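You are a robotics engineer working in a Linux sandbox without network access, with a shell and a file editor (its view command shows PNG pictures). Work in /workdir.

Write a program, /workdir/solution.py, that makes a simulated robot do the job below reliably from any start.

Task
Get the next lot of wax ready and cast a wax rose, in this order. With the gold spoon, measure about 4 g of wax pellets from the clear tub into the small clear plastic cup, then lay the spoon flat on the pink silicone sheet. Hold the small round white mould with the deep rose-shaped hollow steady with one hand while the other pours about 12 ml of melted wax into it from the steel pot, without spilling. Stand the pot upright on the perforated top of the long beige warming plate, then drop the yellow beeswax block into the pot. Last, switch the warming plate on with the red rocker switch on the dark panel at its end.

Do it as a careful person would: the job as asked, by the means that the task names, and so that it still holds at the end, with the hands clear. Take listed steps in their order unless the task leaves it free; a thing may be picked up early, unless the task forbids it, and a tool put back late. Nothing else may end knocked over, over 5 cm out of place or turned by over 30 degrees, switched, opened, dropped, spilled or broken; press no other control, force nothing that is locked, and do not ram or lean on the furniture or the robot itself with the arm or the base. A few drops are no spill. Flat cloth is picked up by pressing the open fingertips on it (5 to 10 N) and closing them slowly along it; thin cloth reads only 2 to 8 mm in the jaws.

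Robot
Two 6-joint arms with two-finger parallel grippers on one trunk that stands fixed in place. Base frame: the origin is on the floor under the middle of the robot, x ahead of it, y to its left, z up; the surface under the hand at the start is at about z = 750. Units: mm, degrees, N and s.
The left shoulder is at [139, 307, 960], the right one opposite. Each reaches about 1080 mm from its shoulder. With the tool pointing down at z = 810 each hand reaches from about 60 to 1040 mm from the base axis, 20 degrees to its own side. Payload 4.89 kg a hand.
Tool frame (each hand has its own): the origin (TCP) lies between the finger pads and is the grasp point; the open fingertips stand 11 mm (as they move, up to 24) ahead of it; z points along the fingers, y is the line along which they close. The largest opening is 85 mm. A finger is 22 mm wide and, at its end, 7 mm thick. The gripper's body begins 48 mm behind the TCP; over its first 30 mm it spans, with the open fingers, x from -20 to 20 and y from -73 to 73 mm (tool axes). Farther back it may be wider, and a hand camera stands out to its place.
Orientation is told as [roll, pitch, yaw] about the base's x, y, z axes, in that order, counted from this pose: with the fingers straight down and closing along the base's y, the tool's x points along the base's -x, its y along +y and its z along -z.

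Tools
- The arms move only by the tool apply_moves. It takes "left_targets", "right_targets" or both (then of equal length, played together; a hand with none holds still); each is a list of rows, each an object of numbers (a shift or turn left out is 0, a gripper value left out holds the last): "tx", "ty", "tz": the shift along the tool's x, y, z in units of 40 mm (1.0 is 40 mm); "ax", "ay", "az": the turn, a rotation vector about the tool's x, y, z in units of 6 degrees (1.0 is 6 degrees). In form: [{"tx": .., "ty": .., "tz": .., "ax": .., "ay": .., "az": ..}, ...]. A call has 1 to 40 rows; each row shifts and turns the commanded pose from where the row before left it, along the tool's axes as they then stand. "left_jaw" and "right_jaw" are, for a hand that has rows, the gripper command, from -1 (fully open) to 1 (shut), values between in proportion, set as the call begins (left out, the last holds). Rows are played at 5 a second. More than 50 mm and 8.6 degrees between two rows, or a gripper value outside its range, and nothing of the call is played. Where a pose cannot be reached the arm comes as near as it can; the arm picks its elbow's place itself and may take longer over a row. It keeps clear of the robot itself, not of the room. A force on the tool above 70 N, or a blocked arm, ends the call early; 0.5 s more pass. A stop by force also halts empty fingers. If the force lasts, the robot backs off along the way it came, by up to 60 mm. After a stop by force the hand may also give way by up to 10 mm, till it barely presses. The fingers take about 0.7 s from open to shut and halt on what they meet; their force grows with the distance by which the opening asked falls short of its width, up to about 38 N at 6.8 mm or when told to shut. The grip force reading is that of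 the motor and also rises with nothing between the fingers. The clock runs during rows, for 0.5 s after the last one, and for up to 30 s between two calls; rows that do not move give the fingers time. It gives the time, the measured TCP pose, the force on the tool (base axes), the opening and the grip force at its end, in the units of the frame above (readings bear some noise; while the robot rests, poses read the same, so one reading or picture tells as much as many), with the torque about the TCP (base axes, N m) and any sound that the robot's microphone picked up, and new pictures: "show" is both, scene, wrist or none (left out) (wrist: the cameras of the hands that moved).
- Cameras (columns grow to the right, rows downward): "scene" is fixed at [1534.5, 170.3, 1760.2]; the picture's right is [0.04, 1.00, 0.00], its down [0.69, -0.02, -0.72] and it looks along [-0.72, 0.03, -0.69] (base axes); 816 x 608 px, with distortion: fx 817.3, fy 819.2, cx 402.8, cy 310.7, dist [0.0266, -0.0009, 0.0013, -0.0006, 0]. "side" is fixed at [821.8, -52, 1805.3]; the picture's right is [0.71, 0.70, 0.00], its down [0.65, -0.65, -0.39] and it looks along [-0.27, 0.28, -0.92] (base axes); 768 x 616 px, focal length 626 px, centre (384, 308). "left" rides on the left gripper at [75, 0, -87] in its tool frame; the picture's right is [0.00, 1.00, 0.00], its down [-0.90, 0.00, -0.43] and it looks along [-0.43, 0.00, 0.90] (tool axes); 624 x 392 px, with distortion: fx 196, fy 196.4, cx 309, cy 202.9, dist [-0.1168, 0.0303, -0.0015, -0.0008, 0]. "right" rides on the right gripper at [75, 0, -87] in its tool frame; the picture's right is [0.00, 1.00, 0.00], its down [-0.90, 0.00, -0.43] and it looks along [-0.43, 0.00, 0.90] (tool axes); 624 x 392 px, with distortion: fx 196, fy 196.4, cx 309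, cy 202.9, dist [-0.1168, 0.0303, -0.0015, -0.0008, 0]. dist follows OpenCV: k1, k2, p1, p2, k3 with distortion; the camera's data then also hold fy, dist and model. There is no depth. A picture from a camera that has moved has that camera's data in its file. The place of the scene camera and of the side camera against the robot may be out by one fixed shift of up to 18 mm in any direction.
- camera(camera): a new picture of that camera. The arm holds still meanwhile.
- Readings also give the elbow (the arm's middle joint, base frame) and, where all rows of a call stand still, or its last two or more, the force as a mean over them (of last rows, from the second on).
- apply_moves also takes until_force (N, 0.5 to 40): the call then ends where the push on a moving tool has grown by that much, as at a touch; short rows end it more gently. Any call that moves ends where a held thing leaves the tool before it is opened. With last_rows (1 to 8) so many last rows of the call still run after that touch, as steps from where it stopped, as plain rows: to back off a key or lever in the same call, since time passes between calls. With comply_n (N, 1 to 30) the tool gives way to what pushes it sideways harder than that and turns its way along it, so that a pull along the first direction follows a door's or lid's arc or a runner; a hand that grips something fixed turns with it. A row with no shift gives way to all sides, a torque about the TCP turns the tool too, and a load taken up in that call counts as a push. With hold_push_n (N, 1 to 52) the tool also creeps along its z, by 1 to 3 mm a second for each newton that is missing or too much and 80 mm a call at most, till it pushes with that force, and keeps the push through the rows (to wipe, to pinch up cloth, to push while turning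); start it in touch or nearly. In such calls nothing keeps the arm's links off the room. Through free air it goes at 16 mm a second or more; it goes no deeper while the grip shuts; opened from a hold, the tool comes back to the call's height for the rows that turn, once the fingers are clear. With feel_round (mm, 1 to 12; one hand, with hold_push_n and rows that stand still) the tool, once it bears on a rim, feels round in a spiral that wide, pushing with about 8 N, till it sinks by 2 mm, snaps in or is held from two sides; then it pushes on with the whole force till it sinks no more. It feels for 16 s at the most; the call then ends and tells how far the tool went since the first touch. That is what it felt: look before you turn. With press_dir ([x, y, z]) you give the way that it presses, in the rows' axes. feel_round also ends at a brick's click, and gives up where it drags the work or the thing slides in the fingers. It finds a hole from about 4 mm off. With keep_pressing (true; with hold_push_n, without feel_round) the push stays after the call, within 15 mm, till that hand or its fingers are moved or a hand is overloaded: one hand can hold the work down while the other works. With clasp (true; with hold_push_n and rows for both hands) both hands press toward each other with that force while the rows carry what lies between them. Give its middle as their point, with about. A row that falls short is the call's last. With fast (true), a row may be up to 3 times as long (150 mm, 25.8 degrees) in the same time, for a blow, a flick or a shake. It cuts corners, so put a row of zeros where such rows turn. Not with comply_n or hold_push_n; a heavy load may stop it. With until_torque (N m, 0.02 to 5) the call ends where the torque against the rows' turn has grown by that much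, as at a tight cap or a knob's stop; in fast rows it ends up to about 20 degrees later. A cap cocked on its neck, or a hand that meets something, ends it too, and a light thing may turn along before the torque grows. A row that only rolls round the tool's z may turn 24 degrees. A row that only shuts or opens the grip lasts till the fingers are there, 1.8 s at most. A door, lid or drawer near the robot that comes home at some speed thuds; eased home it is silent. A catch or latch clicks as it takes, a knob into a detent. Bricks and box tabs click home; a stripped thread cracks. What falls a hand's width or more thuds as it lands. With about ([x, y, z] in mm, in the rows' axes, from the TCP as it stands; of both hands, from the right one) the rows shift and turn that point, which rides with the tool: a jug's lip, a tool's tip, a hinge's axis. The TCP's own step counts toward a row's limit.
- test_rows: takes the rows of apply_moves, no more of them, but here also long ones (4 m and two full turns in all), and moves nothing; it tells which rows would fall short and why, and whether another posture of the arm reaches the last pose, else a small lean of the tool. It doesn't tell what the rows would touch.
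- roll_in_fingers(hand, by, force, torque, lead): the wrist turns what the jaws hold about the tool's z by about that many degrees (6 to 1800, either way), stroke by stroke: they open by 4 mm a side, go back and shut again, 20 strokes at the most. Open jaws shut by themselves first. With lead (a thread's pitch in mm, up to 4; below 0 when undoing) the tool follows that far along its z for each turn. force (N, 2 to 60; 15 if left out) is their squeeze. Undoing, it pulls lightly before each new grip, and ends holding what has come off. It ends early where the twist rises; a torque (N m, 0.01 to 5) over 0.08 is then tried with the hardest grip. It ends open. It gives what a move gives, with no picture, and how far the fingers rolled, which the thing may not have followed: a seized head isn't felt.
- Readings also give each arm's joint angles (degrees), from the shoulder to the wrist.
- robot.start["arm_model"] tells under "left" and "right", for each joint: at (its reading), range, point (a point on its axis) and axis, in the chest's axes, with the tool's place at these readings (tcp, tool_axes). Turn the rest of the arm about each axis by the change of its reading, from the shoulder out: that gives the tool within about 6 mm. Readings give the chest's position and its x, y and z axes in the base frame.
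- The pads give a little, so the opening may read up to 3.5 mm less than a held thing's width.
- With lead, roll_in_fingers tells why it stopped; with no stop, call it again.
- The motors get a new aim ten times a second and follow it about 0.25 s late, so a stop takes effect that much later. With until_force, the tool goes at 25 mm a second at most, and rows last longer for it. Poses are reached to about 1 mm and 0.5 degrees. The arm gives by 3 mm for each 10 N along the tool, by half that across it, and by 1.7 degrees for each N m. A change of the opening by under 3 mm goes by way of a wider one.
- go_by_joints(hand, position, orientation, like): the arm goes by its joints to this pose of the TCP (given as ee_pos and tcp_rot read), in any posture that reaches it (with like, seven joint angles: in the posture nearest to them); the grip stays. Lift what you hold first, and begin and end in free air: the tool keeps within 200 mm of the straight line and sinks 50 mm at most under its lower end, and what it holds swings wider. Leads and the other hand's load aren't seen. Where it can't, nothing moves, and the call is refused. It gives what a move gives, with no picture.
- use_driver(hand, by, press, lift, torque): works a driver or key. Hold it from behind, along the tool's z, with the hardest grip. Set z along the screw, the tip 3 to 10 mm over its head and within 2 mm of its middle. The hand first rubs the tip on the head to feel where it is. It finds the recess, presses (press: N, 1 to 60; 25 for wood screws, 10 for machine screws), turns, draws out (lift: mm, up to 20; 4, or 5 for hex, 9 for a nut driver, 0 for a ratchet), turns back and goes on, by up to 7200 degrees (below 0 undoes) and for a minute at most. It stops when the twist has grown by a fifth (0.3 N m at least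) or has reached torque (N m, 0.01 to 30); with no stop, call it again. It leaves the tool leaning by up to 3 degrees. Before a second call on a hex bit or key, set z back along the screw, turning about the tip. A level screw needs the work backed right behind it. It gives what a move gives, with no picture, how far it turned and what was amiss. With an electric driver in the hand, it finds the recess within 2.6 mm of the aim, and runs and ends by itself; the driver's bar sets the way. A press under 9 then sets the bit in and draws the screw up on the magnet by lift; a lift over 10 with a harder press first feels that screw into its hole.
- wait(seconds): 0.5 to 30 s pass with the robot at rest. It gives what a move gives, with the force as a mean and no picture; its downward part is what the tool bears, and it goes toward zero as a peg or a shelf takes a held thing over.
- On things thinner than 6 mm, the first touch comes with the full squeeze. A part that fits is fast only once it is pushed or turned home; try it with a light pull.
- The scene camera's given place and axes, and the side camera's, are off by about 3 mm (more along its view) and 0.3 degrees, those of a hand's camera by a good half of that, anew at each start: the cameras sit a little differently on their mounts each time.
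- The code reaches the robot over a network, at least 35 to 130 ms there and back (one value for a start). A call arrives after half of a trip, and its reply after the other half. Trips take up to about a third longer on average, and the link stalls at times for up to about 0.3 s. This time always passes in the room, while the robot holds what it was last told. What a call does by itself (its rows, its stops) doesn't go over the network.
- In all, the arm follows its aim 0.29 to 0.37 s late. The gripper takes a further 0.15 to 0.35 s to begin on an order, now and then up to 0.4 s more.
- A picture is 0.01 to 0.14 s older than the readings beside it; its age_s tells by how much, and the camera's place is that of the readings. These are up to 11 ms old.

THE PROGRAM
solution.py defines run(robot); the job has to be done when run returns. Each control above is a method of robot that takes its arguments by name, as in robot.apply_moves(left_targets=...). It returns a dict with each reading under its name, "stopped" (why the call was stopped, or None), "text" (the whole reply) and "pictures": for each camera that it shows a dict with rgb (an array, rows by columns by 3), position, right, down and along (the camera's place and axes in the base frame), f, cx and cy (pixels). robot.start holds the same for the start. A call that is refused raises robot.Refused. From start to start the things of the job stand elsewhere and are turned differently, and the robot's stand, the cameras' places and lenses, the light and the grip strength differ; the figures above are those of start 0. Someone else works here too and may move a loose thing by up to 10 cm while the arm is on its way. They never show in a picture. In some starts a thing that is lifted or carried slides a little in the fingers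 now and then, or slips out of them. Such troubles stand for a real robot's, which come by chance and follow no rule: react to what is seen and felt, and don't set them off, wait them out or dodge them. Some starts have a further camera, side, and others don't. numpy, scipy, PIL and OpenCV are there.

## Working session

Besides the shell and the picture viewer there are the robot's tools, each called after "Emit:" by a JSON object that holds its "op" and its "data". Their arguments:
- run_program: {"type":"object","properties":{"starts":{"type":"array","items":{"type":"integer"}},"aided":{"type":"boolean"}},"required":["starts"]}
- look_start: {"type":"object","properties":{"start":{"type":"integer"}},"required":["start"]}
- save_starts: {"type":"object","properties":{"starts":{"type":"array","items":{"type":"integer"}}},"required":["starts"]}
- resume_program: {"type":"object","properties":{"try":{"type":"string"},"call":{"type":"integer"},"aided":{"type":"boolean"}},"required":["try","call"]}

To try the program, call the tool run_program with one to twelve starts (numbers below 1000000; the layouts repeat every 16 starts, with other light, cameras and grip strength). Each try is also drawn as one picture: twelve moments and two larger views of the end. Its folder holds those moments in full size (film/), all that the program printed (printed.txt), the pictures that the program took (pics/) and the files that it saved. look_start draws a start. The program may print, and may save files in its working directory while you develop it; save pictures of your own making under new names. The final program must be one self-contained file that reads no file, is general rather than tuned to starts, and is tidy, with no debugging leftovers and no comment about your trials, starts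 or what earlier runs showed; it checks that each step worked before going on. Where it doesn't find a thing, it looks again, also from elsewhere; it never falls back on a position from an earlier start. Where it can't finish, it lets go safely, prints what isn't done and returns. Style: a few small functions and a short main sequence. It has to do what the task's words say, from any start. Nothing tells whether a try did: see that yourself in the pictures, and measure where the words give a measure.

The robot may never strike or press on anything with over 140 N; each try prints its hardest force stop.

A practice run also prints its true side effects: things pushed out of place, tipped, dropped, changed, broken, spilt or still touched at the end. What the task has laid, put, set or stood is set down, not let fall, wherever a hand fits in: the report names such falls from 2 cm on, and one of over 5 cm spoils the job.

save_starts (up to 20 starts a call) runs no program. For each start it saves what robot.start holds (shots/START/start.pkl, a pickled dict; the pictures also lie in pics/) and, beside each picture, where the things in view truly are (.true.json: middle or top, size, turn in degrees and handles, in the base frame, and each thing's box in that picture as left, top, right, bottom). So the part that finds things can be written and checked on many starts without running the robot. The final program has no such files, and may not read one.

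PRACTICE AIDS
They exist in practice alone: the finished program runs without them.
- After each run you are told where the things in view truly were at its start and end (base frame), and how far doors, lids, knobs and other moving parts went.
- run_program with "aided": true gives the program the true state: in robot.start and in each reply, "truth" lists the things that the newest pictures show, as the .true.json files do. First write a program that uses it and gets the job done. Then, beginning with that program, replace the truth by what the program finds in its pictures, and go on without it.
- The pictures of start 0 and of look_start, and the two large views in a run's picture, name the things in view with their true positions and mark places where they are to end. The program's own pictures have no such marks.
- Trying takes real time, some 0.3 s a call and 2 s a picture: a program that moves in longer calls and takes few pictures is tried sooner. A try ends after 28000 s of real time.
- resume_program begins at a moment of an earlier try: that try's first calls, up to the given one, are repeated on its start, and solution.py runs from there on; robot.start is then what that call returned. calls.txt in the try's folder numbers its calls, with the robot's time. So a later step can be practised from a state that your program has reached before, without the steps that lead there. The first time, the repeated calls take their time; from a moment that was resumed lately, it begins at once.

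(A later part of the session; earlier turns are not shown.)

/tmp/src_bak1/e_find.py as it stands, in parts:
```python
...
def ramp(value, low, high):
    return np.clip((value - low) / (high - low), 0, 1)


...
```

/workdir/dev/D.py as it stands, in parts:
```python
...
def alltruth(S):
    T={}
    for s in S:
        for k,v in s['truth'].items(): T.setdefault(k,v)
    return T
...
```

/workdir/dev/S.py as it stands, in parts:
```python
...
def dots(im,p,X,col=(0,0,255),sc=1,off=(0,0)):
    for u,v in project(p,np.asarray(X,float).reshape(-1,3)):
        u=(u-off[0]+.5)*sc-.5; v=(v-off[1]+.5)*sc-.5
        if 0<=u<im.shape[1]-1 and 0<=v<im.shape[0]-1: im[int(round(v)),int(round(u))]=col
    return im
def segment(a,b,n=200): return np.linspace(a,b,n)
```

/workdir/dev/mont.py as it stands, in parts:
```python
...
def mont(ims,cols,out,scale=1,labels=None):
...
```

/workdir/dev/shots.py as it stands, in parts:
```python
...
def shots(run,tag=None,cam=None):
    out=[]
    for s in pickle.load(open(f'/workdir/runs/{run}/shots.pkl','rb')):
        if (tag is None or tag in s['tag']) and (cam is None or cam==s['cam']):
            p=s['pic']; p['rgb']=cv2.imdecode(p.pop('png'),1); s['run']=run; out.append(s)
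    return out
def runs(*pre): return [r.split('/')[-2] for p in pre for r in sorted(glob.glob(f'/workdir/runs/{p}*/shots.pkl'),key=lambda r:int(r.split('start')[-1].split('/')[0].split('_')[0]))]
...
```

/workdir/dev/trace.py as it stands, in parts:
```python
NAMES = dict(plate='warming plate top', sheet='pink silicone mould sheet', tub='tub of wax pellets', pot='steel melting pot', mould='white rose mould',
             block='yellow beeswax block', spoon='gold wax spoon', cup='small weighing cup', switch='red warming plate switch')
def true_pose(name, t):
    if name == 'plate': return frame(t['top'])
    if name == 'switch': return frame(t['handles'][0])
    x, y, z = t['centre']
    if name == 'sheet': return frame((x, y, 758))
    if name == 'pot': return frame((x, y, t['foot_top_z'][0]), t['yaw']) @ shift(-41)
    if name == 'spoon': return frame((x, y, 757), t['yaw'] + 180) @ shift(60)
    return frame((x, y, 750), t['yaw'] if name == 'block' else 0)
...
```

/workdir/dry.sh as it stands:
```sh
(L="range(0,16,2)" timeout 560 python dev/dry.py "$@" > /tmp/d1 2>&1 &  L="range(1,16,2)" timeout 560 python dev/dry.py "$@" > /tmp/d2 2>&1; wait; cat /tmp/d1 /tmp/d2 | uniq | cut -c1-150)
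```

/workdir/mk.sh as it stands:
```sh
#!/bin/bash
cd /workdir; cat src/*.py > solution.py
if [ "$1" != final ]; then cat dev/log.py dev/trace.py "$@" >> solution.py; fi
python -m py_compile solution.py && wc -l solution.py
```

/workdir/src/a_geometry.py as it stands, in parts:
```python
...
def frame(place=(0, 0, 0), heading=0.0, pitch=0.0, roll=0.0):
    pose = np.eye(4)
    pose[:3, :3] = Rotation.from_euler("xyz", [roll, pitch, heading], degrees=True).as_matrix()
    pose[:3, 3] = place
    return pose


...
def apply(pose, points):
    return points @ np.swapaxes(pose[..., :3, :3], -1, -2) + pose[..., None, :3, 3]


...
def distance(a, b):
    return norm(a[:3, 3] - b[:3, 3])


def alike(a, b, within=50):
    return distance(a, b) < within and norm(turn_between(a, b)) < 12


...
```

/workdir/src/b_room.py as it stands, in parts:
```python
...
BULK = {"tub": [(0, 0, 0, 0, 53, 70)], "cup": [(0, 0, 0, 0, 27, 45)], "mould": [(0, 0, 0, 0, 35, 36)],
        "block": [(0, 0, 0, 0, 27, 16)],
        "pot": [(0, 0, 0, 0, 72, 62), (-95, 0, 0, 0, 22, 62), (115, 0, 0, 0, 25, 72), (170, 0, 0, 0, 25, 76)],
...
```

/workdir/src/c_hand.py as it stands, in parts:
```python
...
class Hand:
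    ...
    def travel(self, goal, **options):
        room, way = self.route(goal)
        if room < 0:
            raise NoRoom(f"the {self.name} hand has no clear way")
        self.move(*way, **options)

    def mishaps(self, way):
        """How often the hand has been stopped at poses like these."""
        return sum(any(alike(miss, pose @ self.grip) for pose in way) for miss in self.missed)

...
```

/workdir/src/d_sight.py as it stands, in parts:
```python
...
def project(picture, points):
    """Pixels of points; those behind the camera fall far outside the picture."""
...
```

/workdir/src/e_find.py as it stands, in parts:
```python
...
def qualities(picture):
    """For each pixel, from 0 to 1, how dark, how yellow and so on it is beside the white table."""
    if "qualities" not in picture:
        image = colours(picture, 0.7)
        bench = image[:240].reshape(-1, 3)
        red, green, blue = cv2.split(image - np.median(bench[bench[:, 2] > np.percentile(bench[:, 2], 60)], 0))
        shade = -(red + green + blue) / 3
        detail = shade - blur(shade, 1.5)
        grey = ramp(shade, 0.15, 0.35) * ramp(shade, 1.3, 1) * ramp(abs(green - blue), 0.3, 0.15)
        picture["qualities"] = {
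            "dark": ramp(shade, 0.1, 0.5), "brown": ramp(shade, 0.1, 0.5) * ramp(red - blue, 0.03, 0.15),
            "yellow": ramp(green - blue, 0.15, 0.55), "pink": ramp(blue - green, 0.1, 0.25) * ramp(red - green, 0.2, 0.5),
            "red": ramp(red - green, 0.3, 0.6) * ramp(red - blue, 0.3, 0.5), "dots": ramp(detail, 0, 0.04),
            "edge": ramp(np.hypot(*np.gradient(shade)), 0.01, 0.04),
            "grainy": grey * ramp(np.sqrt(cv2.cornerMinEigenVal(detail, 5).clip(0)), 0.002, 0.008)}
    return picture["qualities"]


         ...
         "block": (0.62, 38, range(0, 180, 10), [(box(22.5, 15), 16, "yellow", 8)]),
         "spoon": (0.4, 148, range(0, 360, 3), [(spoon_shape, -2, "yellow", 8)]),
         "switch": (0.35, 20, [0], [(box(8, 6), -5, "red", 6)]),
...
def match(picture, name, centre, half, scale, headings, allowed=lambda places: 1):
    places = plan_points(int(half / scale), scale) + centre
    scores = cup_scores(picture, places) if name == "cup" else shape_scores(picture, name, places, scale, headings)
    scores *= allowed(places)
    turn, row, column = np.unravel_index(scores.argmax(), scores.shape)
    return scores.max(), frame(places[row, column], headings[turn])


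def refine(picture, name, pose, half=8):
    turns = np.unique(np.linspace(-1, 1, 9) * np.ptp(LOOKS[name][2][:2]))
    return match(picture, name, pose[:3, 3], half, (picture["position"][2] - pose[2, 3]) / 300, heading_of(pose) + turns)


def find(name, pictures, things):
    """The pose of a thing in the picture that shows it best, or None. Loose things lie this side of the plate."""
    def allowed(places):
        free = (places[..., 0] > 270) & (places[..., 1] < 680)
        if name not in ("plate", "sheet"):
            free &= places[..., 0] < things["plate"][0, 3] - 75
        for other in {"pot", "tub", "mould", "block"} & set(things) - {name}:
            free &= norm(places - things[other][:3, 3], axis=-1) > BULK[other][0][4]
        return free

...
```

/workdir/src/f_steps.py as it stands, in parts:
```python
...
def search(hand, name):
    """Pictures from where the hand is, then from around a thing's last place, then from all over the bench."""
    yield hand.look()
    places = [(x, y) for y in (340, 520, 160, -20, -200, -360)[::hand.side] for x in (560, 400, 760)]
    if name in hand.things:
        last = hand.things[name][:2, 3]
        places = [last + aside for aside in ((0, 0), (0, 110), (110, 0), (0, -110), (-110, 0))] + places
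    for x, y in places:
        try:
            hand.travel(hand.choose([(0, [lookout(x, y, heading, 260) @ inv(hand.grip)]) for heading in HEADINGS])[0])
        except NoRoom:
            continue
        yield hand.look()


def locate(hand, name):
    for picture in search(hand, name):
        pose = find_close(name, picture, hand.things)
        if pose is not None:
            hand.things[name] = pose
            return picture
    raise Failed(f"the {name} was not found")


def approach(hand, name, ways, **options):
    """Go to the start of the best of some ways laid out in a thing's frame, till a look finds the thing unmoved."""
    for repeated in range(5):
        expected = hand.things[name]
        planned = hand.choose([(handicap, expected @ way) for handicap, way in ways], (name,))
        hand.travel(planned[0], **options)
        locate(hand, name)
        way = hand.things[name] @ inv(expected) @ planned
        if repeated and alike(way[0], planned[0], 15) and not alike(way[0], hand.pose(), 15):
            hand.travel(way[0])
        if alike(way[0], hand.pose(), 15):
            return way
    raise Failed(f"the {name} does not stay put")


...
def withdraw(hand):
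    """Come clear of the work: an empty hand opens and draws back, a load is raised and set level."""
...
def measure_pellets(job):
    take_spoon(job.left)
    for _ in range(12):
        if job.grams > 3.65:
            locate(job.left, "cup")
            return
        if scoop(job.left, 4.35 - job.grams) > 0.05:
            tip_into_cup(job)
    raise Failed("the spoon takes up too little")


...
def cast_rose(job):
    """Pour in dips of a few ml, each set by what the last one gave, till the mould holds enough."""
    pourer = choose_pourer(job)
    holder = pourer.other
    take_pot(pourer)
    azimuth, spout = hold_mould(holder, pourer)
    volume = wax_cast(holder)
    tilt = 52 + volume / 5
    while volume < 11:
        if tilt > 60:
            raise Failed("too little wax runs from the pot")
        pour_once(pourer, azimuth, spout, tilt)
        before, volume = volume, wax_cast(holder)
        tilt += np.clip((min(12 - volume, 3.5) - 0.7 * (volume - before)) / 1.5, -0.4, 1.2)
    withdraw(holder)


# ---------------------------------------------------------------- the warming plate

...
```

View /tmp/v.png

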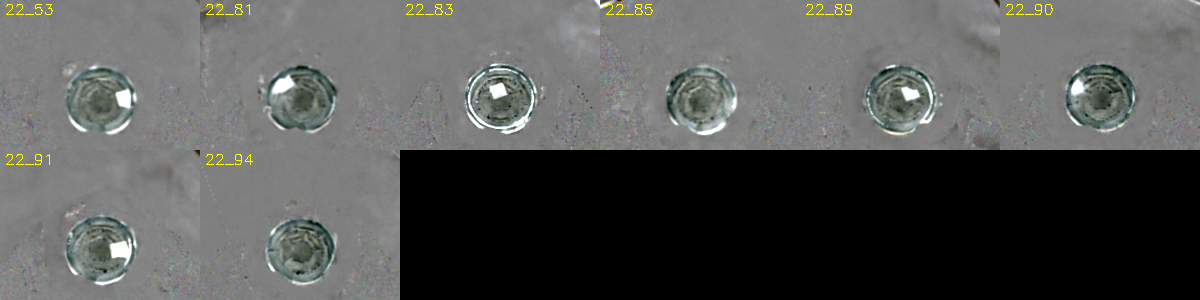

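```bash
cd /workdir; for s in 66 76; do grep -B3 -A7 "NONE" runs/020_start$s/log.txt | cut -c1-170 | sed 's/attempt.works.//'; echo; done; grep -h "moved" runs/0{15,20}*/log.txt | awk '{for(i=1;i<=NF;i++) if($i=="moved") print $3, $(i+1)}' | sort -k2 -n -r | head -8
cat > /tmp/nn.py <<'E'
import sys,re; sys.path.insert(0,'/workdir')
from dev.D import *
ims=[];lab=[]
for d in runs('020_start66','020_start76'):
    L=open('/workdir/runs/'+d+'/log.txt').read().split('\n')
    n=[int(L[i-1].split()[0]) for i,l in enumerate(L) if 'NONE' in l][0]
    s=[s for s in shots(d) if s['n']==n][0]; ims.append(bgr(s)); lab.append(d)
mont(ims,2,'/tmp/v.png',1,lab)
E
python /tmp/nn.py
```

```text
11 35.8 measure_pellets/take_spoon/pick_up/park/travel r 7 [479.8, -422.1, 1081.8] [0.0, 0.0, 0.0] F [-0.2, -0.1, 0.3] w 85.3 0.1 
12 41.6 measure_pellets/take_spoon/pick_up/approach/travel l 22 [602.0, 714.9, 873.2] [0.3, 0.0, 88.3] F [-0.4, -0.5, 0.0] w 22.3 0.1 
13 42.5 measure_pellets/take_spoon/pick_up/approach/locate/search/look l 1 [602.1, 714.7, 873.2] [0.3, 0.0, 88.2] F [1.1, -0.1, 0.9] w 22.3 0.1 
>> find_close spoon NONE
14 45.3 measure_pellets/take_spoon/pick_up/approach/locate/search/travel l 7 [604.1, 687.6, 1011.2] [0.0, 0.2, 90.0] F [-0.5, 0.1, -0.1] w 22.3 0.0 
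15 46.3 measure_pellets/take_spoon/pick_up/approach/locate/search/look l 1 [604.0, 687.5, 1010.9] [0.0, 0.1, 90.0] F [0.1, -0.1, 0.2] w 22.3 0.1 
>> find_close spoon [410.5, 507.56, 757.0] -164 moved 219.0 err [1.18, 1.1]
16 50.3 measure_pellets/take_spoon/pick_up/approach/travel l 14 [510.2, 535.5, 873.3] [0.1, 0.0, 15.8] F [0.5, 0.6, 0.0] w 22.3 0.1 
17 51.2 measure_pellets/take_spoon/pick_up/approach/locate/search/look l 1 [510.2, 535.6, 873.4] [0.1, 0.0, 15.8] F [-0.8, 0.6, 0.3] w 22.3 0.0 
>> find_close spoon [409.94, 506.1, 757.0] -164 moved 2.0 err [0.62, -0.36]
18 53.5 measure_pellets/take_spoon/pick_up l 5 [509.3, 533.8, 799.9] [0.1, 0.0, 15.8] F [-0.5, 0.2, 0.2] w 22.3 0.1 

>> spoonful 26.16 bowl [0.75, -0.33, 0.93] total 0.0
27 69.3 measure_pellets/tip_into_cup/approach/travel l 14 [438.1, 323.3, 862.0] [-0.2, -0.6, -75.0] F [0.4, -1.3, 0.2] w 4.3 23.8 
28 70.1 measure_pellets/tip_into_cup/approach/locate/search/look l 1 [438.3, 323.3, 861.7] [-0.3, -0.6, -75.0] F [-1.4, 0.4, -0.4] w 4.3 23.6 
>> find_close cup NONE
29 74.2 measure_pellets/tip_into_cup/approach/locate/search/travel l 12 [443.0, 310.1, 1010.3] [-0.2, 0.0, -75.0] F [-0.1, -0.6, -1.5] w 4.3 23.2 
30 75.0 measure_pellets/tip_into_cup/approach/locate/search/look l 1 [443.0, 310.1, 1010.2] [-0.2, 0.0, -75.0] F [0.4, 0.4, -0.2] w 4.3 23.4 
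>> find_close cup [606.59, 276.09, 750.0] 0 moved 212.0 err [-0.41, 2.09]
31 81.0 measure_pellets/tip_into_cup/approach/travel l 20 [606.2, 215.3, 861.8] [0.1, -0.7, -89.8] F [-0.2, -0.2, -0.7] w 4.3 24.0 
32 81.9 measure_pellets/tip_into_cup/approach/locate/search/look l 1 [606.2, 215.4, 861.9] [0.1, -0.7, -89.8] F [0.1, 0.5, -1.0] w 4.3 23.6 
>> find_close cup [607.47, 277.19, 750.0] 0 moved 1.0 err [0.47, 3.19]
33 84.0 measure_pellets/tip_into_cup/spoonful/look l 1 [606.2, 215.4, 861.9] [0.1, -0.7, -89.8] F [-0.4, 0.2, -0.3] w 4.3 23.7 

spoon 219.0
cup 212.0
cup 212.0
pot 29.0
pot 16.0
pot 15.0
pot 13.0
pot 13.0
```

View /tmp/v.png

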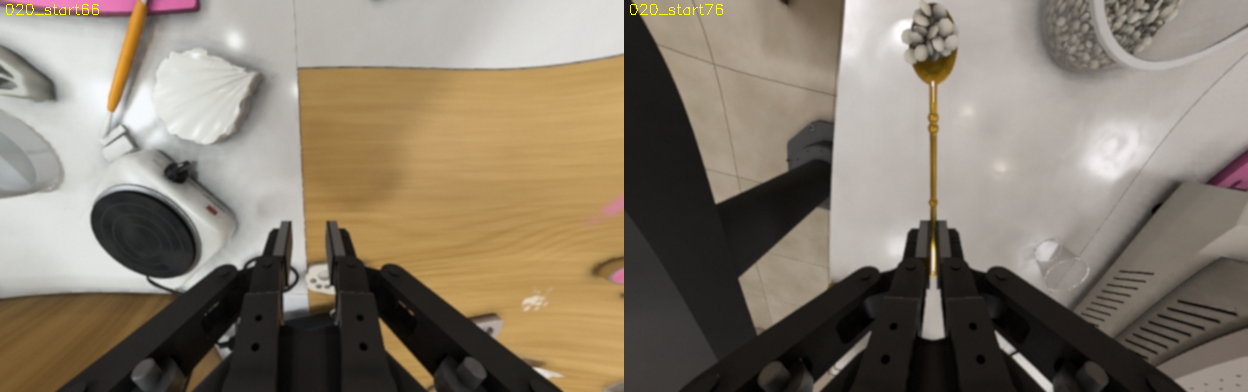

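```bash
cd /workdir; cat > dev/sv.py <<'E'
import sys,re; sys.path.insert(0,'/workdir')
from dev.D import *
def survey_scores(d,names=('spoon','cup')):
    S=shots(d); P=[s for s in S if s['tag'].endswith('survey/look')]; T=alltruth(P)
    if len(P)<5: return
    things={n:true_pose(n,T[NAMES[n]]) for n in ('plate','tub','pot','mould','block') if NAMES[n] in T}
    out={}
    for name in names:
        tp_=true_pose(name,T[NAMES[name]]); res=[]
        for s in P:
            got=[]; old=refine
            def spy(*a,**k): r=old(*a,**k); got.append(r); return r
            find.__globals__['refine']=spy; find(name,[s['pic']],things); find.__globals__['refine']=old
            res.append((got[0][0],distance(got[0][1],tp_),got[0][1][:2,3]))
        out[name]=res
    return out
if __name__=='__main__':
    for d in runs(*sys.argv[2:]):
        o=survey_scores(d,sys.argv[1].split(','))
        if o: print(d,' | '.join(f"{n} true {max([s for s,e,_ in r if e<12],default=0):.2f} false {max([(s,p.round().tolist()) for s,e,p in r if e>=12],default=(0,0))[0]:.2f} {max([(s,p.round().tolist()) for s,e,p in r if e>=12],default=(0,0))[1]}" for n,r in o.items()),flush=True)
E
(python dev/sv.py spoon,cup 020 > /tmp/a & python dev/sv.py spoon,cup 022 018 > /tmp/b; wait; cat /tmp/a /tmp/b)
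```

```text
020_start53 spoon true 0.57 false 0.28 [651.0, 611.0] | cup true 0.95 false 0.46 [511.0, -221.0]
020_start55 spoon true 0.55 false 0.28 [351.0, 187.0] | cup true 0.84 false 0.54 [595.0, 49.0]
020_start64 spoon true 0.73 false 0.28 [651.0, 609.0] | cup true 0.88 false 0.63 [675.0, 595.0]
020_start65 spoon true 0.53 false 0.27 [650.0, 612.0] | cup true 0.96 false 0.52 [477.0, -211.0]
020_start66 spoon true 0.39 false 0.48 [602.0, 613.0] | cup true 0.81 false 0.53 [630.0, -469.0]
020_start68 spoon true 0.61 false 0.28 [652.0, 612.0] | cup true 0.68 false 0.56 [616.0, 189.0]
020_start70 spoon true 0.71 false 0.29 [645.0, 665.0] | cup true 0.94 false 0.65 [612.0, 127.0]
020_start72 spoon true 0.43 false 0.26 [697.0, 612.0] | cup true 0.81 false 0.59 [586.0, 175.0]
020_start74 spoon true 0.58 false 0.23 [323.0, -126.0] | cup true 0.82 false 0.51 [646.0, 241.0]
020_start76 spoon true 0.49 false 0.27 [645.0, 618.0] | cup true 0.00 false 0.65 [424.0, 383.0]
020_start77 spoon true 0.62 false 0.28 [646.0, 614.0] | cup true 0.84 false 0.60 [453.0, 236.0]
020_start79 spoon true 0.40 false 0.30 [330.0, 138.0] | cup true 0.86 false 0.62 [676.0, 599.0]
022_start53 spoon true 0.57 false 0.28 [651.0, 611.0] | cup true 0.98 false 0.63 [503.0, 166.0]
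022_start81 spoon true 0.42 false 0.29 [487.0, 213.0] | cup true 0.93 false 0.50 [614.0, -332.0]
022_start83 spoon true 0.72 false 0.29 [650.0, 658.0] | cup true 0.85 false 0.54 [391.0, 59.0]
022_start85 spoon true 0.47 false 0.27 [650.0, 608.0] | cup true 0.88 false 0.62 [506.0, 164.0]
022_start89 spoon true 0.65 false 0.28 [437.0, 265.0] | cup true 0.71 false 0.62 [604.0, 261.0]
022_start90 spoon true 0.57 false 0.37 [601.0, 616.0] | cup true 0.81 false 0.55 [349.0, -87.0]
022_start91 spoon true 0.47 false 0.28 [651.0, 660.0] | cup true 0.87 false 0.47 [686.0, -449.0]
022_start94 spoon true 0.55 false 0.27 [699.0, 612.0] | cup true 0.78 false 0.71 [634.0, 54.0]
018_start48 spoon true 0.63 false 0.27 [649.0, 614.0] | cup true 0.77 false 0.56 [520.0, 167.0]
018_start49 spoon true 0.48 false 0.33 [492.0, 213.0] | cup true 0.94 false 0.51 [469.0, -178.0]
018_start50 spoon true 0.54 false 0.49 [607.0, 615.0] | cup true 0.87 false 0.51 [605.0, -386.0]
018_start53 spoon true 0.57 false 0.28 [651.0, 611.0] | cup true 0.92 false 0.63 [503.0, 166.0]
018_start55 spoon true 0.53 false 0.28 [351.0, 187.0] | cup true 0.81 false 0.55 [595.0, 49.0]
018_start56 spoon true 0.54 false 0.27 [697.0, 611.0] | cup true 0.89 false 0.54 [581.0, 176.0]
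018_start57 spoon true 0.58 false 0.20 [695.0, 199.0] | cup true 0.73 false 0.68 [605.0, 255.0]
018_start58 spoon true 0.56 false 0.29 [604.0, 616.0] | cup true 0.86 false 0.60 [524.0, 196.0]
018_start59 spoon true 0.35 false 0.28 [649.0, 662.0] | cup true 0.81 false 0.50 [677.0, -441.0]
018_start62 spoon true 0.54 false 0.27 [699.0, 615.0] | cup true 0.82 false 0.63 [634.0, 57.0]
018_start67 spoon true 0.65 false 0.29 [648.0, 663.0] | cup true 0.88 false 0.64 [558.0, -181.0]
018_start68 spoon true 0.61 false 0.28 [653.0, 612.0] | cup true 0.62 false 0.62 [621.0, 214.0]
```

```bash
cd /workdir; cat > /tmp/c.py <<'E'
import sys,re; sys.path.insert(0,'/workdir')
from dev.sv import *
d='020_start76'; print(survey_scores(d,['cup']))
S=shots(d); P=[s for s in S if s['tag'].endswith('survey/look')]; ims=[];lab=[]
for s in P[2:]:
    p=s['pic']
    for X in ((607,274),(424,383)):
        sc,pose=refine(p,'cup',frame((*X,750)))
        u,v=project(p,np.array([[*X,775.]]))[0].astype(int)
        if 30<u<590 and 30<v<360: ims.append(bgr(s)[v-30:v+30,u-30:u+30]); lab.append(f'{X} {sc:.2f}')
mont(ims,6,'/tmp/v.png',4,lab)
E
python /tmp/c.py
```

```text
{'cup': [(np.float32(0.5267726), np.float64(29.797784513915047), array([591.9, 248.3])), (np.float32(0.44954988), np.float64(874.7002109709342), array([ 616.1, -600.7])), (np.float32(0.64065576), np.float64(226.87527144921657), array([422.1, 405.4])), (np.float32(0.6530423), np.float64(213.31116691536764), array([423.5, 382.8])), (np.float32(0.3588527), np.float64(14.968459259227602), array([617.5, 284.7]))]}
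```

View /tmp/v.png

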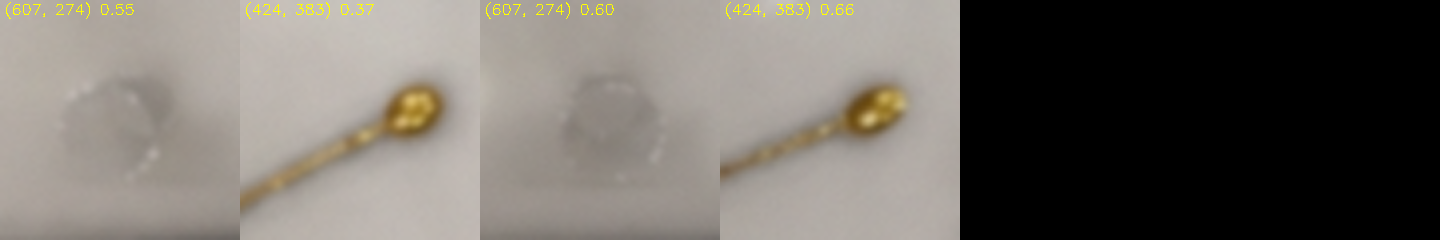

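```bash
cd /workdir; python - <<'E'
def edit(p,*pairs):
    s=open(p).read()
    for a,b in pairs:
        assert a in s,a
        s=s.replace(a,b)
    open(p,'w').write(s)
edit('src/e_find.py',
('''        picture["qualities"] = {
''','''        yellow = ramp(green - blue, 0.15, 0.55).astype(np.float32)
        picture["qualities"] = {
'''),
('''            "yellow": ramp(green - blue, 0.15, 0.55), "pink": ramp(blue - green, 0.1, 0.25) * ramp(red - green, 0.2, 0.5),
''','''            "yellow": yellow, "slim yellow": cv2.morphologyEx(yellow, cv2.MORPH_TOPHAT, np.ones((35, 35))),
            "pink": ramp(blue - green, 0.1, 0.25) * ramp(red - green, 0.2, 0.5),
'''),
('(spoon_shape, -2, "yellow", 8)','(spoon_shape, -2, "slim yellow", 8)'),
('{"pot", "tub", "mould", "block"} & set(things)','{"pot", "tub", "mould", "block", "spoon"} & set(things)'))
edit('src/b_room.py',('"block": [(0, 0, 0, 0, 27, 16)],','"block": [(0, 0, 0, 0, 27, 16)], "spoon": [(0, 0, 0, 0, 30, 0)],'))
edit('src/f_steps.py',
('''        places = [last + aside for aside in ((0, 0), (0, 110), (110, 0), (0, -110), (-110, 0))] + places
''','''        places = [*(last + np.roll([(0, 0), (0, 110), (110, 0), (0, -110), (-110, 0)], len(hand.missed), 0)), *places]
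'''),
('''    for repeated in range(5):
''','''    for tries in range(6):
'''),
('''        if repeated and alike(way[0], planned[0], 15) and not alike(way[0], hand.pose(), 15):
            hand.travel(way[0])
''','''        if alike(way[0], planned[0], 15) and not alike(way[0], hand.pose(), 15):
            hand.missed.append(planned[0] @ hand.grip)
            if tries > 1:
                hand.travel(way[0])
'''))
edit('src/c_hand.py',('"""How often the hand has been stopped at poses like these."""','"""How often the hand has been stopped, or has looked in vain, at poses like these."""'))
E
sed -i "s/for n in ('plate','tub','pot','mould','block') if/for n in ('plate','tub','pot','mould','block','spoon') if/" dev/sv.py
(python dev/sv.py spoon,cup 020 > /tmp/a & python dev/sv.py spoon,cup 022 018_start5 > /tmp/b; wait; cat /tmp/a /tmp/b) | awk '{print $1,$4,$6,"|",$12,$14}' | paste - - -
cat > /tmp/cl.py <<'E'
import sys,re; sys.path.insert(0,'/workdir')
from dev.D import *
for d in runs('020','015'):
    out=[]
    for s in shots(d):
        t=s['tag']
        if ('take_spoon' in t and 'locate' in t) or t.endswith('lay_spoon/locate/search/look'):
            T=tp(s,'spoon')
            if T is None: continue
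            if 'take_spoon' not in t: T[2,3]=765
            if norm(s['pic']['position'][:2]-T[:2,3])>200: continue
            sc,p=refine(s['pic'],'spoon',T); out.append(f'{sc:.2f}/{distance(p,T):.0f}')
    print(d[:3],d[9:],*out,end=' ; ')
E
python /tmp/cl.py
```

```text
020_start53 0.57 0.22 | 0.95 0.46	020_start55 0.55 0.28 | 0.84 0.54	020_start64 0.73 0.22 | 0.88 0.63
020_start65 0.53 0.24 | 0.96 0.52	020_start66 0.39 0.48 | 0.81 0.53	020_start68 0.61 0.21 | 0.68 0.56
020_start70 0.71 0.28 | 0.94 0.65	020_start72 0.43 0.26 | 0.81 0.59	020_start74 0.58 0.23 | 0.82 0.51
020_start76 0.49 0.24 | 0.61 0.53	020_start77 0.62 0.22 | 0.84 0.60	020_start79 0.40 0.30 | 0.86 0.62
022_start53 0.57 0.22 | 0.98 0.63	022_start81 0.42 0.29 | 0.93 0.50	022_start83 0.73 0.27 | 0.85 0.54
022_start85 0.47 0.21 | 0.88 0.62	022_start89 0.65 0.28 | 0.71 0.62	022_start90 0.57 0.37 | 0.81 0.55
022_start91 0.47 0.26 | 0.87 0.47	022_start94 0.55 0.22 | 0.78 0.71	018_start50 0.54 0.49 | 0.87 0.51
018_start53 0.57 0.22 | 0.92 0.63	018_start55 0.53 0.28 | 0.81 0.55	018_start56 0.54 0.22 | 0.89 0.54
018_start57 0.58 0.20 | 0.73 0.68	018_start58 0.56 0.29 | 0.86 0.60	018_start59 0.36 0.26 | 0.81 0.50
020 53 0.83/1 0.77/2 ; 020 55 0.83/1 0.77/3 ; 020 64 0.83/2 0.78/1 ; 020 65 0.75/1 0.78/1 ; 020 66 0.68/1 0.70/1 ; 020 68 0.81/2 0.70/3 ; 020 70 0.82/2 0.78/4 ; 020 72 0.76/4 0.72/3 ; 020 74 0.82/1 0.71/2 ; 020 76 0.77/3 0.66/3 ; 020 77 0.81/2 0.75/2 ; 020 79 0.73/4 0.64/3 ; 015 48 0.79/1 0.71/1 ; 015 49 0.66/1 0.76/1 ; 015 50 0.78/4 0.66/4 ; 015 53 0.79/1 0.75/1 ; 015 55 0.81/1 0.79/3 ; 015 56 0.80/3 0.78/3 ; 015 57 0.72/1 0.73/2 0.70/1 0.65/1 ; 015 58 0.77/0 0.69/2 ; 015 59 0.57/2 0.68/1 ; 015 62 0.72/3 0.76/5 ; 015 67 0.81/2 0.65/2 ; 015 68 0.82/2 ; 
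```

```bash
cd /workdir; cat > /tmp/c.py <<'E'
import sys,re; sys.path.insert(0,'/workdir')
from dev.sv import *
d='020_start66'; r=survey_scores(d,['spoon'])['spoon']; k=int(np.argmax([x[0] for x in r])); print(k,r[k])
s=[s for s in shots(d) if s['tag'].endswith('survey/look')][k]; p=s['pic']
pose=refine(p,'spoon',match(p,'spoon',np.array([*r[k][2],757]),5,2,range(0,360,3))[1])[1]
a=dots(bgr(s).copy(),p,apply(pose,segment((0,0,0),(-135,0,0),30)))
b=cv2.cvtColor((qualities(p)['slim yellow']*255).astype(np.uint8),cv2.COLOR_GRAY2BGR)
mont([a,b],2,'/tmp/v.png',1,['',''])
E
python /tmp/c.py
```

```text
4 (np.float64(0.4806765913963318), np.float64(220.3011915943482), array([602.3, 612.7]))
```

View /tmp/v.png

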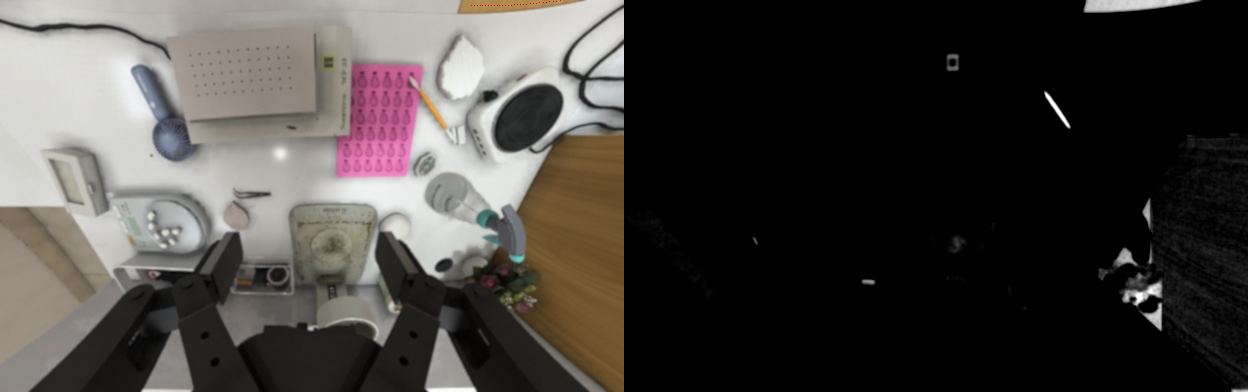

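```bash
cd /workdir; python - <<'E'
def edit(p,*pairs):
    s=open(p).read()
    for a,b in pairs:
        assert a in s,a
        s=s.replace(a,b)
    open(p,'w').write(s)
edit('src/e_find.py',
('''        yellow = ramp(green - blue, 0.15, 0.55).astype(np.float32)
''','''        yellow = ramp(green - blue, 0.15, 0.55)
        slim = cv2.morphologyEx(np.pad(yellow, 35, "edge"), cv2.MORPH_TOPHAT, np.ones((35, 35)))[35:-35, 35:-35]
'''),
('''            "yellow": yellow, "slim yellow": cv2.morphologyEx(yellow, cv2.MORPH_TOPHAT, np.ones((35, 35))),
            "pink": ramp(blue - green, 0.1, 0.25) * ramp(red - green, 0.2, 0.5),
''','''            "yellow": yellow, "slim yellow": slim, "pink": ramp(blue - green, 0.1, 0.25) * ramp(red - green, 0.2, 0.5),
'''))
edit('src/f_steps.py',
('''            locate(job.left, "cup")
            return
''','''            locate(job.left, "cup")
            print(f"{job.grams:.1f} g of pellets are in the cup")
            return
'''),
('''    withdraw(holder)


# ---''','''    print(f"{volume:.1f} ml of wax are in the mould")
    withdraw(holder)


# ---'''),
('''            hand.things[name] = pose
            return picture
''','''            hand.things[name] = pose
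            return
'''))
E
grep -n "= locate\|(locate" src/*.py
(python dev/sv.py spoon 020 > /tmp/a & python dev/sv.py spoon 022 018_start5 > /tmp/b; wait; cat /tmp/a /tmp/b) | awk '{print $1,$4,$6}' | paste - - - - -; python /tmp/cl.py; ./mk.sh; bash dry.sh | awk '{print $1,$8,$10,$11}' | paste - - - -; ./mk.sh final; python -m pyflakes solution.py 2>&1 | head; awk 'length>140' solution.py | wc -l
```

```text
020_start53 0.57 0.22	020_start55 0.55 0.28	020_start64 0.73 0.22	020_start65 0.53 0.24	020_start66 0.39 0.13
020_start68 0.61 0.21	020_start70 0.71 0.28	020_start72 0.43 0.26	020_start74 0.58 0.23	020_start76 0.49 0.24
020_start77 0.62 0.22	020_start79 0.40 0.30	022_start53 0.57 0.22	022_start81 0.42 0.29	022_start83 0.73 0.27
022_start85 0.47 0.21	022_start89 0.65 0.28	022_start90 0.57 0.26	022_start91 0.47 0.26	022_start94 0.55 0.22
018_start50 0.54 0.13	018_start53 0.57 0.22	018_start55 0.53 0.28	018_start56 0.54 0.22	018_start57 0.58 0.20
018_start58 0.56 0.26	018_start59 0.36 0.26			
020 53 0.83/1 0.77/2 ; 020 55 0.83/1 0.77/3 ; 020 64 0.83/2 0.78/1 ; 020 65 0.75/1 0.78/1 ; 020 66 0.68/1 0.70/1 ; 020 68 0.81/2 0.70/3 ; 020 70 0.82/2 0.78/4 ; 020 72 0.76/4 0.72/3 ; 020 74 0.82/1 0.71/2 ; 020 76 0.77/3 0.66/3 ; 020 77 0.81/2 0.75/2 ; 020 79 0.73/4 0.64/3 ; 015 48 0.79/1 0.71/1 ; 015 49 0.66/1 0.76/1 ; 015 50 0.78/4 0.66/4 ; 015 53 0.79/1 0.75/1 ; 015 55 0.81/1 0.79/3 ; 015 56 0.80/3 0.78/3 ; 015 57 0.72/1 0.73/2 0.70/1 0.65/1 ; 015 58 0.77/0 0.69/2 ; 015 59 0.57/2 0.68/1 ; 015 62 0.72/3 0.76/5 ; 015 67 0.81/2 0.65/2 ; 015 68 0.82/2 ; 1151 solution.py
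4.1 cup  	12.0 mould  	0 9 30 survey	4.1 cup  
12.0 mould  	2 10 22 drop_block/take_block/pick	4.1 cup  	12.0 mould  
4 12 30 survey	4.1 cup  	12.0 mould  	6 10 19 stand_pot
4.1 cup  	12.0 mould  	8 6 13 stand_pot	4.1 cup  
12.0 mould  	10 13 21 stand_pot	4.1 cup  	12.0 mould  
12 16 30 survey	4.1 cup  	12.0 mould  	14 8 16 stand_pot
4.1 cup  	12.0 mould  	1 11 30 survey	4.1 cup  
12.0 mould  	3 13 30 switch_on/approach	4.1 cup  	12.0 mould  
5 16 19 stand_pot	4.1 cup  	12.0 mould  	7 7 27 stand_pot
4.1 cup  	12.0 mould  	9 7 30 switch_on/approach	4.1 cup  
12.0 mould  	11 10 28 stand_pot	4.1 cup  	12.0 mould  
13 14 30 survey	4.1 cup  	12.0 mould  	15 16 30 survey
1076 solution.py
python3.13: No module named pyflakes
0
```

Emit:
{"op": "run_program", "data": {"starts": [200,201,202,203,204,205,206,207,208,209,210,211]}}

```text
start 200: the program ran to its end; ended at 511 s after 192 calls; force stops 0; side effects: none; picture: runs/023_start200/film.png
truly, at the start (base frame, mm): gold wax spoon middle [456.0, 447.0, 753.0], turned 164.0 degrees; tub of wax pellets middle [668.0, 461.0, 785.0], turned -10.0 degrees; small weighing cup middle [500.0, 334.0, 773.0], turned -112.0 degrees; pink silicone mould sheet middle [899.0, 475.0, 754.0], turned -89.0 degrees; steel melting pot middle [550.0, -90.0, 788.0], turned -90.0 degrees; white rose mould middle [582.0, -318.0, 768.0], turned 9.0 degrees; warming plate top top [826.0, 248.0, 859.0], turned -90.0 degrees; yellow beeswax block middle [602.0, 217.0, 758.0], turned -84.0 degrees
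truly, at the end (base frame, mm): gold wax spoon middle [901.0, 477.0, 761.0], turned 165.0 degrees; tub of wax pellets middle [668.0, 464.0, 785.0], turned -9.0 degrees; small weighing cup middle [500.0, 334.0, 773.0], turned -111.0 degrees; pink silicone mould sheet middle [900.0, 476.0, 754.0], turned -89.0 degrees; steel melting pot middle [804.0, 210.0, 897.0], turned -119.0 degrees; white rose mould middle [584.0, -319.0, 768.0], turned 10.0 degrees; warming plate top top [826.0, 248.0, 859.0], turned -90.0 degrees; yellow beeswax block middle [824.0, 244.0, 871.0], turned -89.0 degrees; red warming plate switch middle [887.0, 412.0, 781.0], turned to 10.0 degrees (shut -10.0, open 10.0); warming plate minus key middle [777.0, 407.0, 781.0], slid to -0.0 (shut 0.0, open 2.0); warming plate plus key middle [802.0, 408.0, 781.0], slid to -0.0 (shut 0.0, open 2.0)
truly, parts that move: dial turns from 0 (shut) to 355 (open) degrees: 0 at the start, 0 to 0 on the way, 0 at the end; ring clamp screw turns from 0 (shut) to 360 (open) degrees: 0 at the start, 0 to 0 on the way, 0 at the end; microscope carriage slides from 0 (shut) to 85 (open) mm: 0.1 at the start, 0.1 to 0.1 on the way, 0.1 at the end; sprung tweezer leaf turns from 0 (shut) to 6 (open) degrees: -0 at the start, -0 to -0 on the way, -0 at the end; fan rotor turns from 0 (shut) to 360 (open) degrees: 0 at the start, 0 to 0 on the way, 0 at the end; hot plate knob turns from 0 (shut) to 240 (open) degrees: 0 at the start, 0 to 0 on the way, 0 at the end; red warming plate switch turns from -10 (shut) to 10 (open) degrees: -10 at the start, -10 to 10 on the way, 10 at the end; warming plate minus key slides from 0 (shut) to 2 (open) mm: -0 at the start, -0 to -0 on the way, -0 at the end
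4.2 g of pellets are in the cup
11.3 ml of wax are in the mould

start 201: the program ran to its end; ended at 475 s after 175 calls; force stops 0; side effects: none; picture: runs/023_start201/film.png
truly, at the start (base frame, mm): gold wax spoon middle [657.0, 249.0, 753.0], turned -50.0 degrees; tub of wax pellets middle [634.0, 517.0, 785.0], turned -137.0 degrees; small weighing cup middle [652.0, 121.0, 773.0], turned -27.0 degrees; pink silicone mould sheet middle [900.0, 475.0, 754.0], turned -89.0 degrees; steel melting pot middle [601.0, -236.0, 788.0], turned 111.0 degrees; white rose mould middle [407.0, -284.0, 768.0], turned -177.0 degrees; warming plate top top [827.0, 247.0, 859.0], turned -90.0 degrees; yellow beeswax block middle [438.0, 245.0, 758.0], turned -101.0 degrees; red warming plate switch middle [887.0, 412.0, 781.0], turned to -10.0 degrees (shut -10.0, open 10.0); warming plate cord middle [749.0, -240.0, 757.0]; white wax petal middle [791.0, 621.0, 771.0], turned -73.0 degrees; warming plate middle [838.0, 263.0, 804.0], turned -88.0 degrees; white petal veiner middle [791.0, 621.0, 760.0], turned -73.0 degrees; orange modelling tool middle [867.0, 588.0, 760.0], turned -132.0 degrees
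truly, at the end (base frame, mm): gold wax spoon middle [900.0, 475.0, 761.0], turned 167.0 degrees; tub of wax pellets middle [633.0, 519.0, 785.0], turned -137.0 degrees; small weighing cup middle [652.0, 121.0, 773.0], turned -27.0 degrees; pink silicone mould sheet middle [900.0, 475.0, 754.0], turned -89.0 degrees; steel melting pot middle [784.0, 242.0, 897.0], turned -166.0 degrees; white rose mould middle [406.0, -284.0, 768.0], turned -176.0 degrees; warming plate top top [827.0, 247.0, 859.0], turned -90.0 degrees; yellow beeswax block middle [824.0, 250.0, 871.0], turned -104.0 degrees; red warming plate switch middle [887.0, 412.0, 781.0], turned to 10.0 degrees (shut -10.0, open 10.0); warming plate minus key middle [777.0, 407.0, 781.0], slid to -0.0 (shut 0.0, open 2.0); warming plate plus key middle [802.0, 408.0, 781.0], slid to -0.0 (shut 0.0, open 2.0)
truly, parts that move: red warming plate switch turns from -10 (shut) to 10 (open) degrees: -10 at the start, -10 to 10 on the way, 10 at the end; dial turns from 0 (shut) to 355 (open) degrees: 0 at the start, 0 to 0 on the way, 0 at the end; ring clamp screw turns from 0 (shut) to 360 (open) degrees: 0 at the start, 0 to 0 on the way, 0 at the end; microscope carriage slides from 0 (shut) to 85 (open) mm: 0.1 at the start, 0.1 to 0.1 on the way, 0.1 at the end; sprung tweezer leaf turns from 0 (shut) to 6 (open) degrees: -0 at the start, -0 to -0 on the way, -0 at the end; fan button slides from 0 (shut) to 2 (open) mm: -0 at the start, -0 to -0 on the way, -0 at the end; fan rotor turns from 0 (shut) to 360 (open) degrees: 0 at the start, 0 to 0 on the way, 0 at the end; hot plate knob turns from 0 (shut) to 240 (open) degrees: 0 at the start, 0 to 0 on the way, 0 at the end
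4.1 g of pellets are in the cup
12.6 ml of wax are in the mould

start 202: the program ran to its end; ended at 565 s after 223 calls; force stops 0; side effects: none; picture: runs/023_start202/film.png
truly, at the start (base frame, mm): gold wax spoon middle [490.0, 263.0, 753.0], turned 144.0 degrees; tub of wax pellets middle [467.0, 514.0, 785.0], turned 170.0 degrees; small weighing cup middle [598.0, 424.0, 773.0], turned 154.0 degrees; pink silicone mould sheet middle [800.0, 475.0, 754.0], turned -89.0 degrees; steel melting pot middle [519.0, 25.0, 788.0], turned 94.0 degrees; white rose mould middle [434.0, -336.0, 768.0], turned -44.0 degrees; warming plate top top [727.0, 247.0, 859.0], turned -90.0 degrees; yellow beeswax block middle [326.0, -108.0, 758.0], turned 62.0 degrees; red warming plate switch middle [787.0, 412.0, 781.0], turned to -10.0 degrees (shut -10.0, open 10.0); warming plate middle [738.0, 263.0, 804.0], turned -88.0 degrees; fan button middle [754.0, 41.0, 779.0], slid to -0.0 (shut 0.0, open 2.0); warming plate cord middle [649.0, -240.0, 757.0]; blue hand fan middle [775.0, 47.0, 768.0], turned -74.0 degrees; white wax petal middle [691.0, 621.0, 771.0], turned -73.0 degrees; white petal veiner middle [691.0, 621.0, 760.0], turned -73.0 degrees; orange modelling tool middle [767.0, 588.0, 760.0], turned -132.0 degrees
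truly, at the end (base frame, mm): gold wax spoon middle [799.0, 476.0, 761.0], turned 0.0 degrees; tub of wax pellets middle [469.0, 517.0, 785.0], turned 169.0 degrees; small weighing cup middle [598.0, 424.0, 773.0], turned 154.0 degrees; pink silicone mould sheet middle [800.0, 475.0, 754.0], turned -89.0 degrees; steel melting pot middle [731.0, 207.0, 897.0], turned -89.0 degrees; white rose mould middle [438.0, -339.0, 768.0], turned -41.0 degrees; warming plate top top [727.0, 247.0, 859.0], turned -90.0 degrees; yellow beeswax block middle [732.0, 252.0, 871.0], turned 61.0 degrees; red warming plate switch middle [787.0, 412.0, 781.0], turned to 10.0 degrees (shut -10.0, open 10.0); warming plate minus key middle [677.0, 407.0, 781.0], slid to -0.0 (shut 0.0, open 2.0); warming plate plus key middle [702.0, 408.0, 781.0], slid to -0.0 (shut 0.0, open 2.0); warming plate plug middle [723.0, -558.0, 807.0], turned -90.0 degrees; dial middle [750.0, -390.0, 798.0], turned to 0.0 degrees (shut 0.0, open 355.0); warming plate cord middle [649.0, -240.0, 757.0]; warming plate middle [738.0, 263.0, 804.0], turned -88.0 degrees; kitchen timer middle [750.0, -390.0, 767.0], turned -90.0 degrees
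truly, parts that move: red warming plate switch turns from -10 (shut) to 10 (open) degrees: -10 at the start, -10 to 10 on the way, 10 at the end; fan button slides from 0 (shut) to 2 (open) mm: -0 at the start, -0 to -0 on the way, -0 at the end; dial turns from 0 (shut) to 355 (open) degrees: 0 at the start, 0 to 0 on the way, 0 at the end; ring clamp screw turns from 0 (shut) to 360 (open) degrees: 0 at the start, 0 to 0 on the way, 0 at the end; microscope carriage slides from 0 (shut) to 85 (open) mm: 0.1 at the start, 0.1 to 0.1 on the way, 0.1 at the end; sprung tweezer leaf turns from 0 (shut) to 6 (open) degrees: -0 at the start, -0 to -0 on the way, -0 at the end; hot plate knob turns from 0 (shut) to 240 (open) degrees: 0 at the start, 0 to 0 on the way, 0 at the end; warming plate minus key slides from 0 (shut) to 2 (open) mm: -0 at the start, -0 to -0 on the way, -0 at the end
4.2 g of pellets are in the cup
cast_rose: the pot slid in the fingers
11.0 ml of wax are in the mould

start 203: the program ran to its end; ended at 491 s after 185 calls; force stops 0; side effects: none; picture: runs/023_start203/film.png
truly, at the start (base frame, mm): gold wax spoon middle [498.0, 595.0, 753.0], turned 143.0 degrees; tub of wax pellets middle [580.0, 327.0, 785.0], turned 172.0 degrees; small weighing cup middle [577.0, 156.0, 773.0], turned 168.0 degrees; pink silicone mould sheet middle [850.0, 525.0, 754.0], turned -89.0 degrees; steel melting pot middle [449.0, -9.0, 788.0], turned 163.0 degrees; white rose mould middle [458.0, -205.0, 768.0], turned -73.0 degrees; warming plate top top [777.0, 297.0, 859.0], turned -90.0 degrees; yellow beeswax block middle [496.0, 215.0, 758.0], turned 56.0 degrees; red warming plate switch middle [837.0, 462.0, 781.0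], turned to -10.0 degrees (shut -10.0, open 10.0); white wax petal middle [741.0, 671.0, 771.0], turned -73.0 degrees; warming plate middle [788.0, 313.0, 804.0], turned -88.0 degrees; white petal veiner middle [741.0, 671.0, 760.0], turned -73.0 degrees; orange modelling tool middle [817.0, 638.0, 760.0], turned -132.0 degrees
truly, at the end (base frame, mm): gold wax spoon middle [849.0, 527.0, 761.0], turned 166.0 degrees; tub of wax pellets middle [579.0, 328.0, 785.0], turned 172.0 degrees; small weighing cup middle [577.0, 156.0, 773.0], turned 168.0 degrees; pink silicone mould sheet middle [850.0, 525.0, 754.0], turned -89.0 degrees; steel melting pot middle [759.0, 260.0, 897.0], turned -127.0 degrees; white rose mould middle [458.0, -205.0, 768.0], turned -73.0 degrees; warming plate top top [777.0, 297.0, 859.0], turned -90.0 degrees; yellow beeswax block middle [783.0, 291.0, 871.0], turned 53.0 degrees; red warming plate switch middle [837.0, 462.0, 781.0], turned to 10.0 degrees (shut -10.0, open 10.0); warming plate minus key middle [727.0, 457.0, 781.0], slid to -0.0 (shut 0.0, open 2.0); warming plate plug middle [773.0, -508.0, 807.0], turned -90.0 degrees; warming plate plus key middle [752.0, 458.0, 781.0], slid to -0.0 (shut 0.0, open 2.0); warming plate middle [788.0, 313.0, 804.0], turned -88.0 degrees; dial middle [800.0, -340.0, 798.0], turned to 0.0 degrees (shut 0.0, open 355.0)
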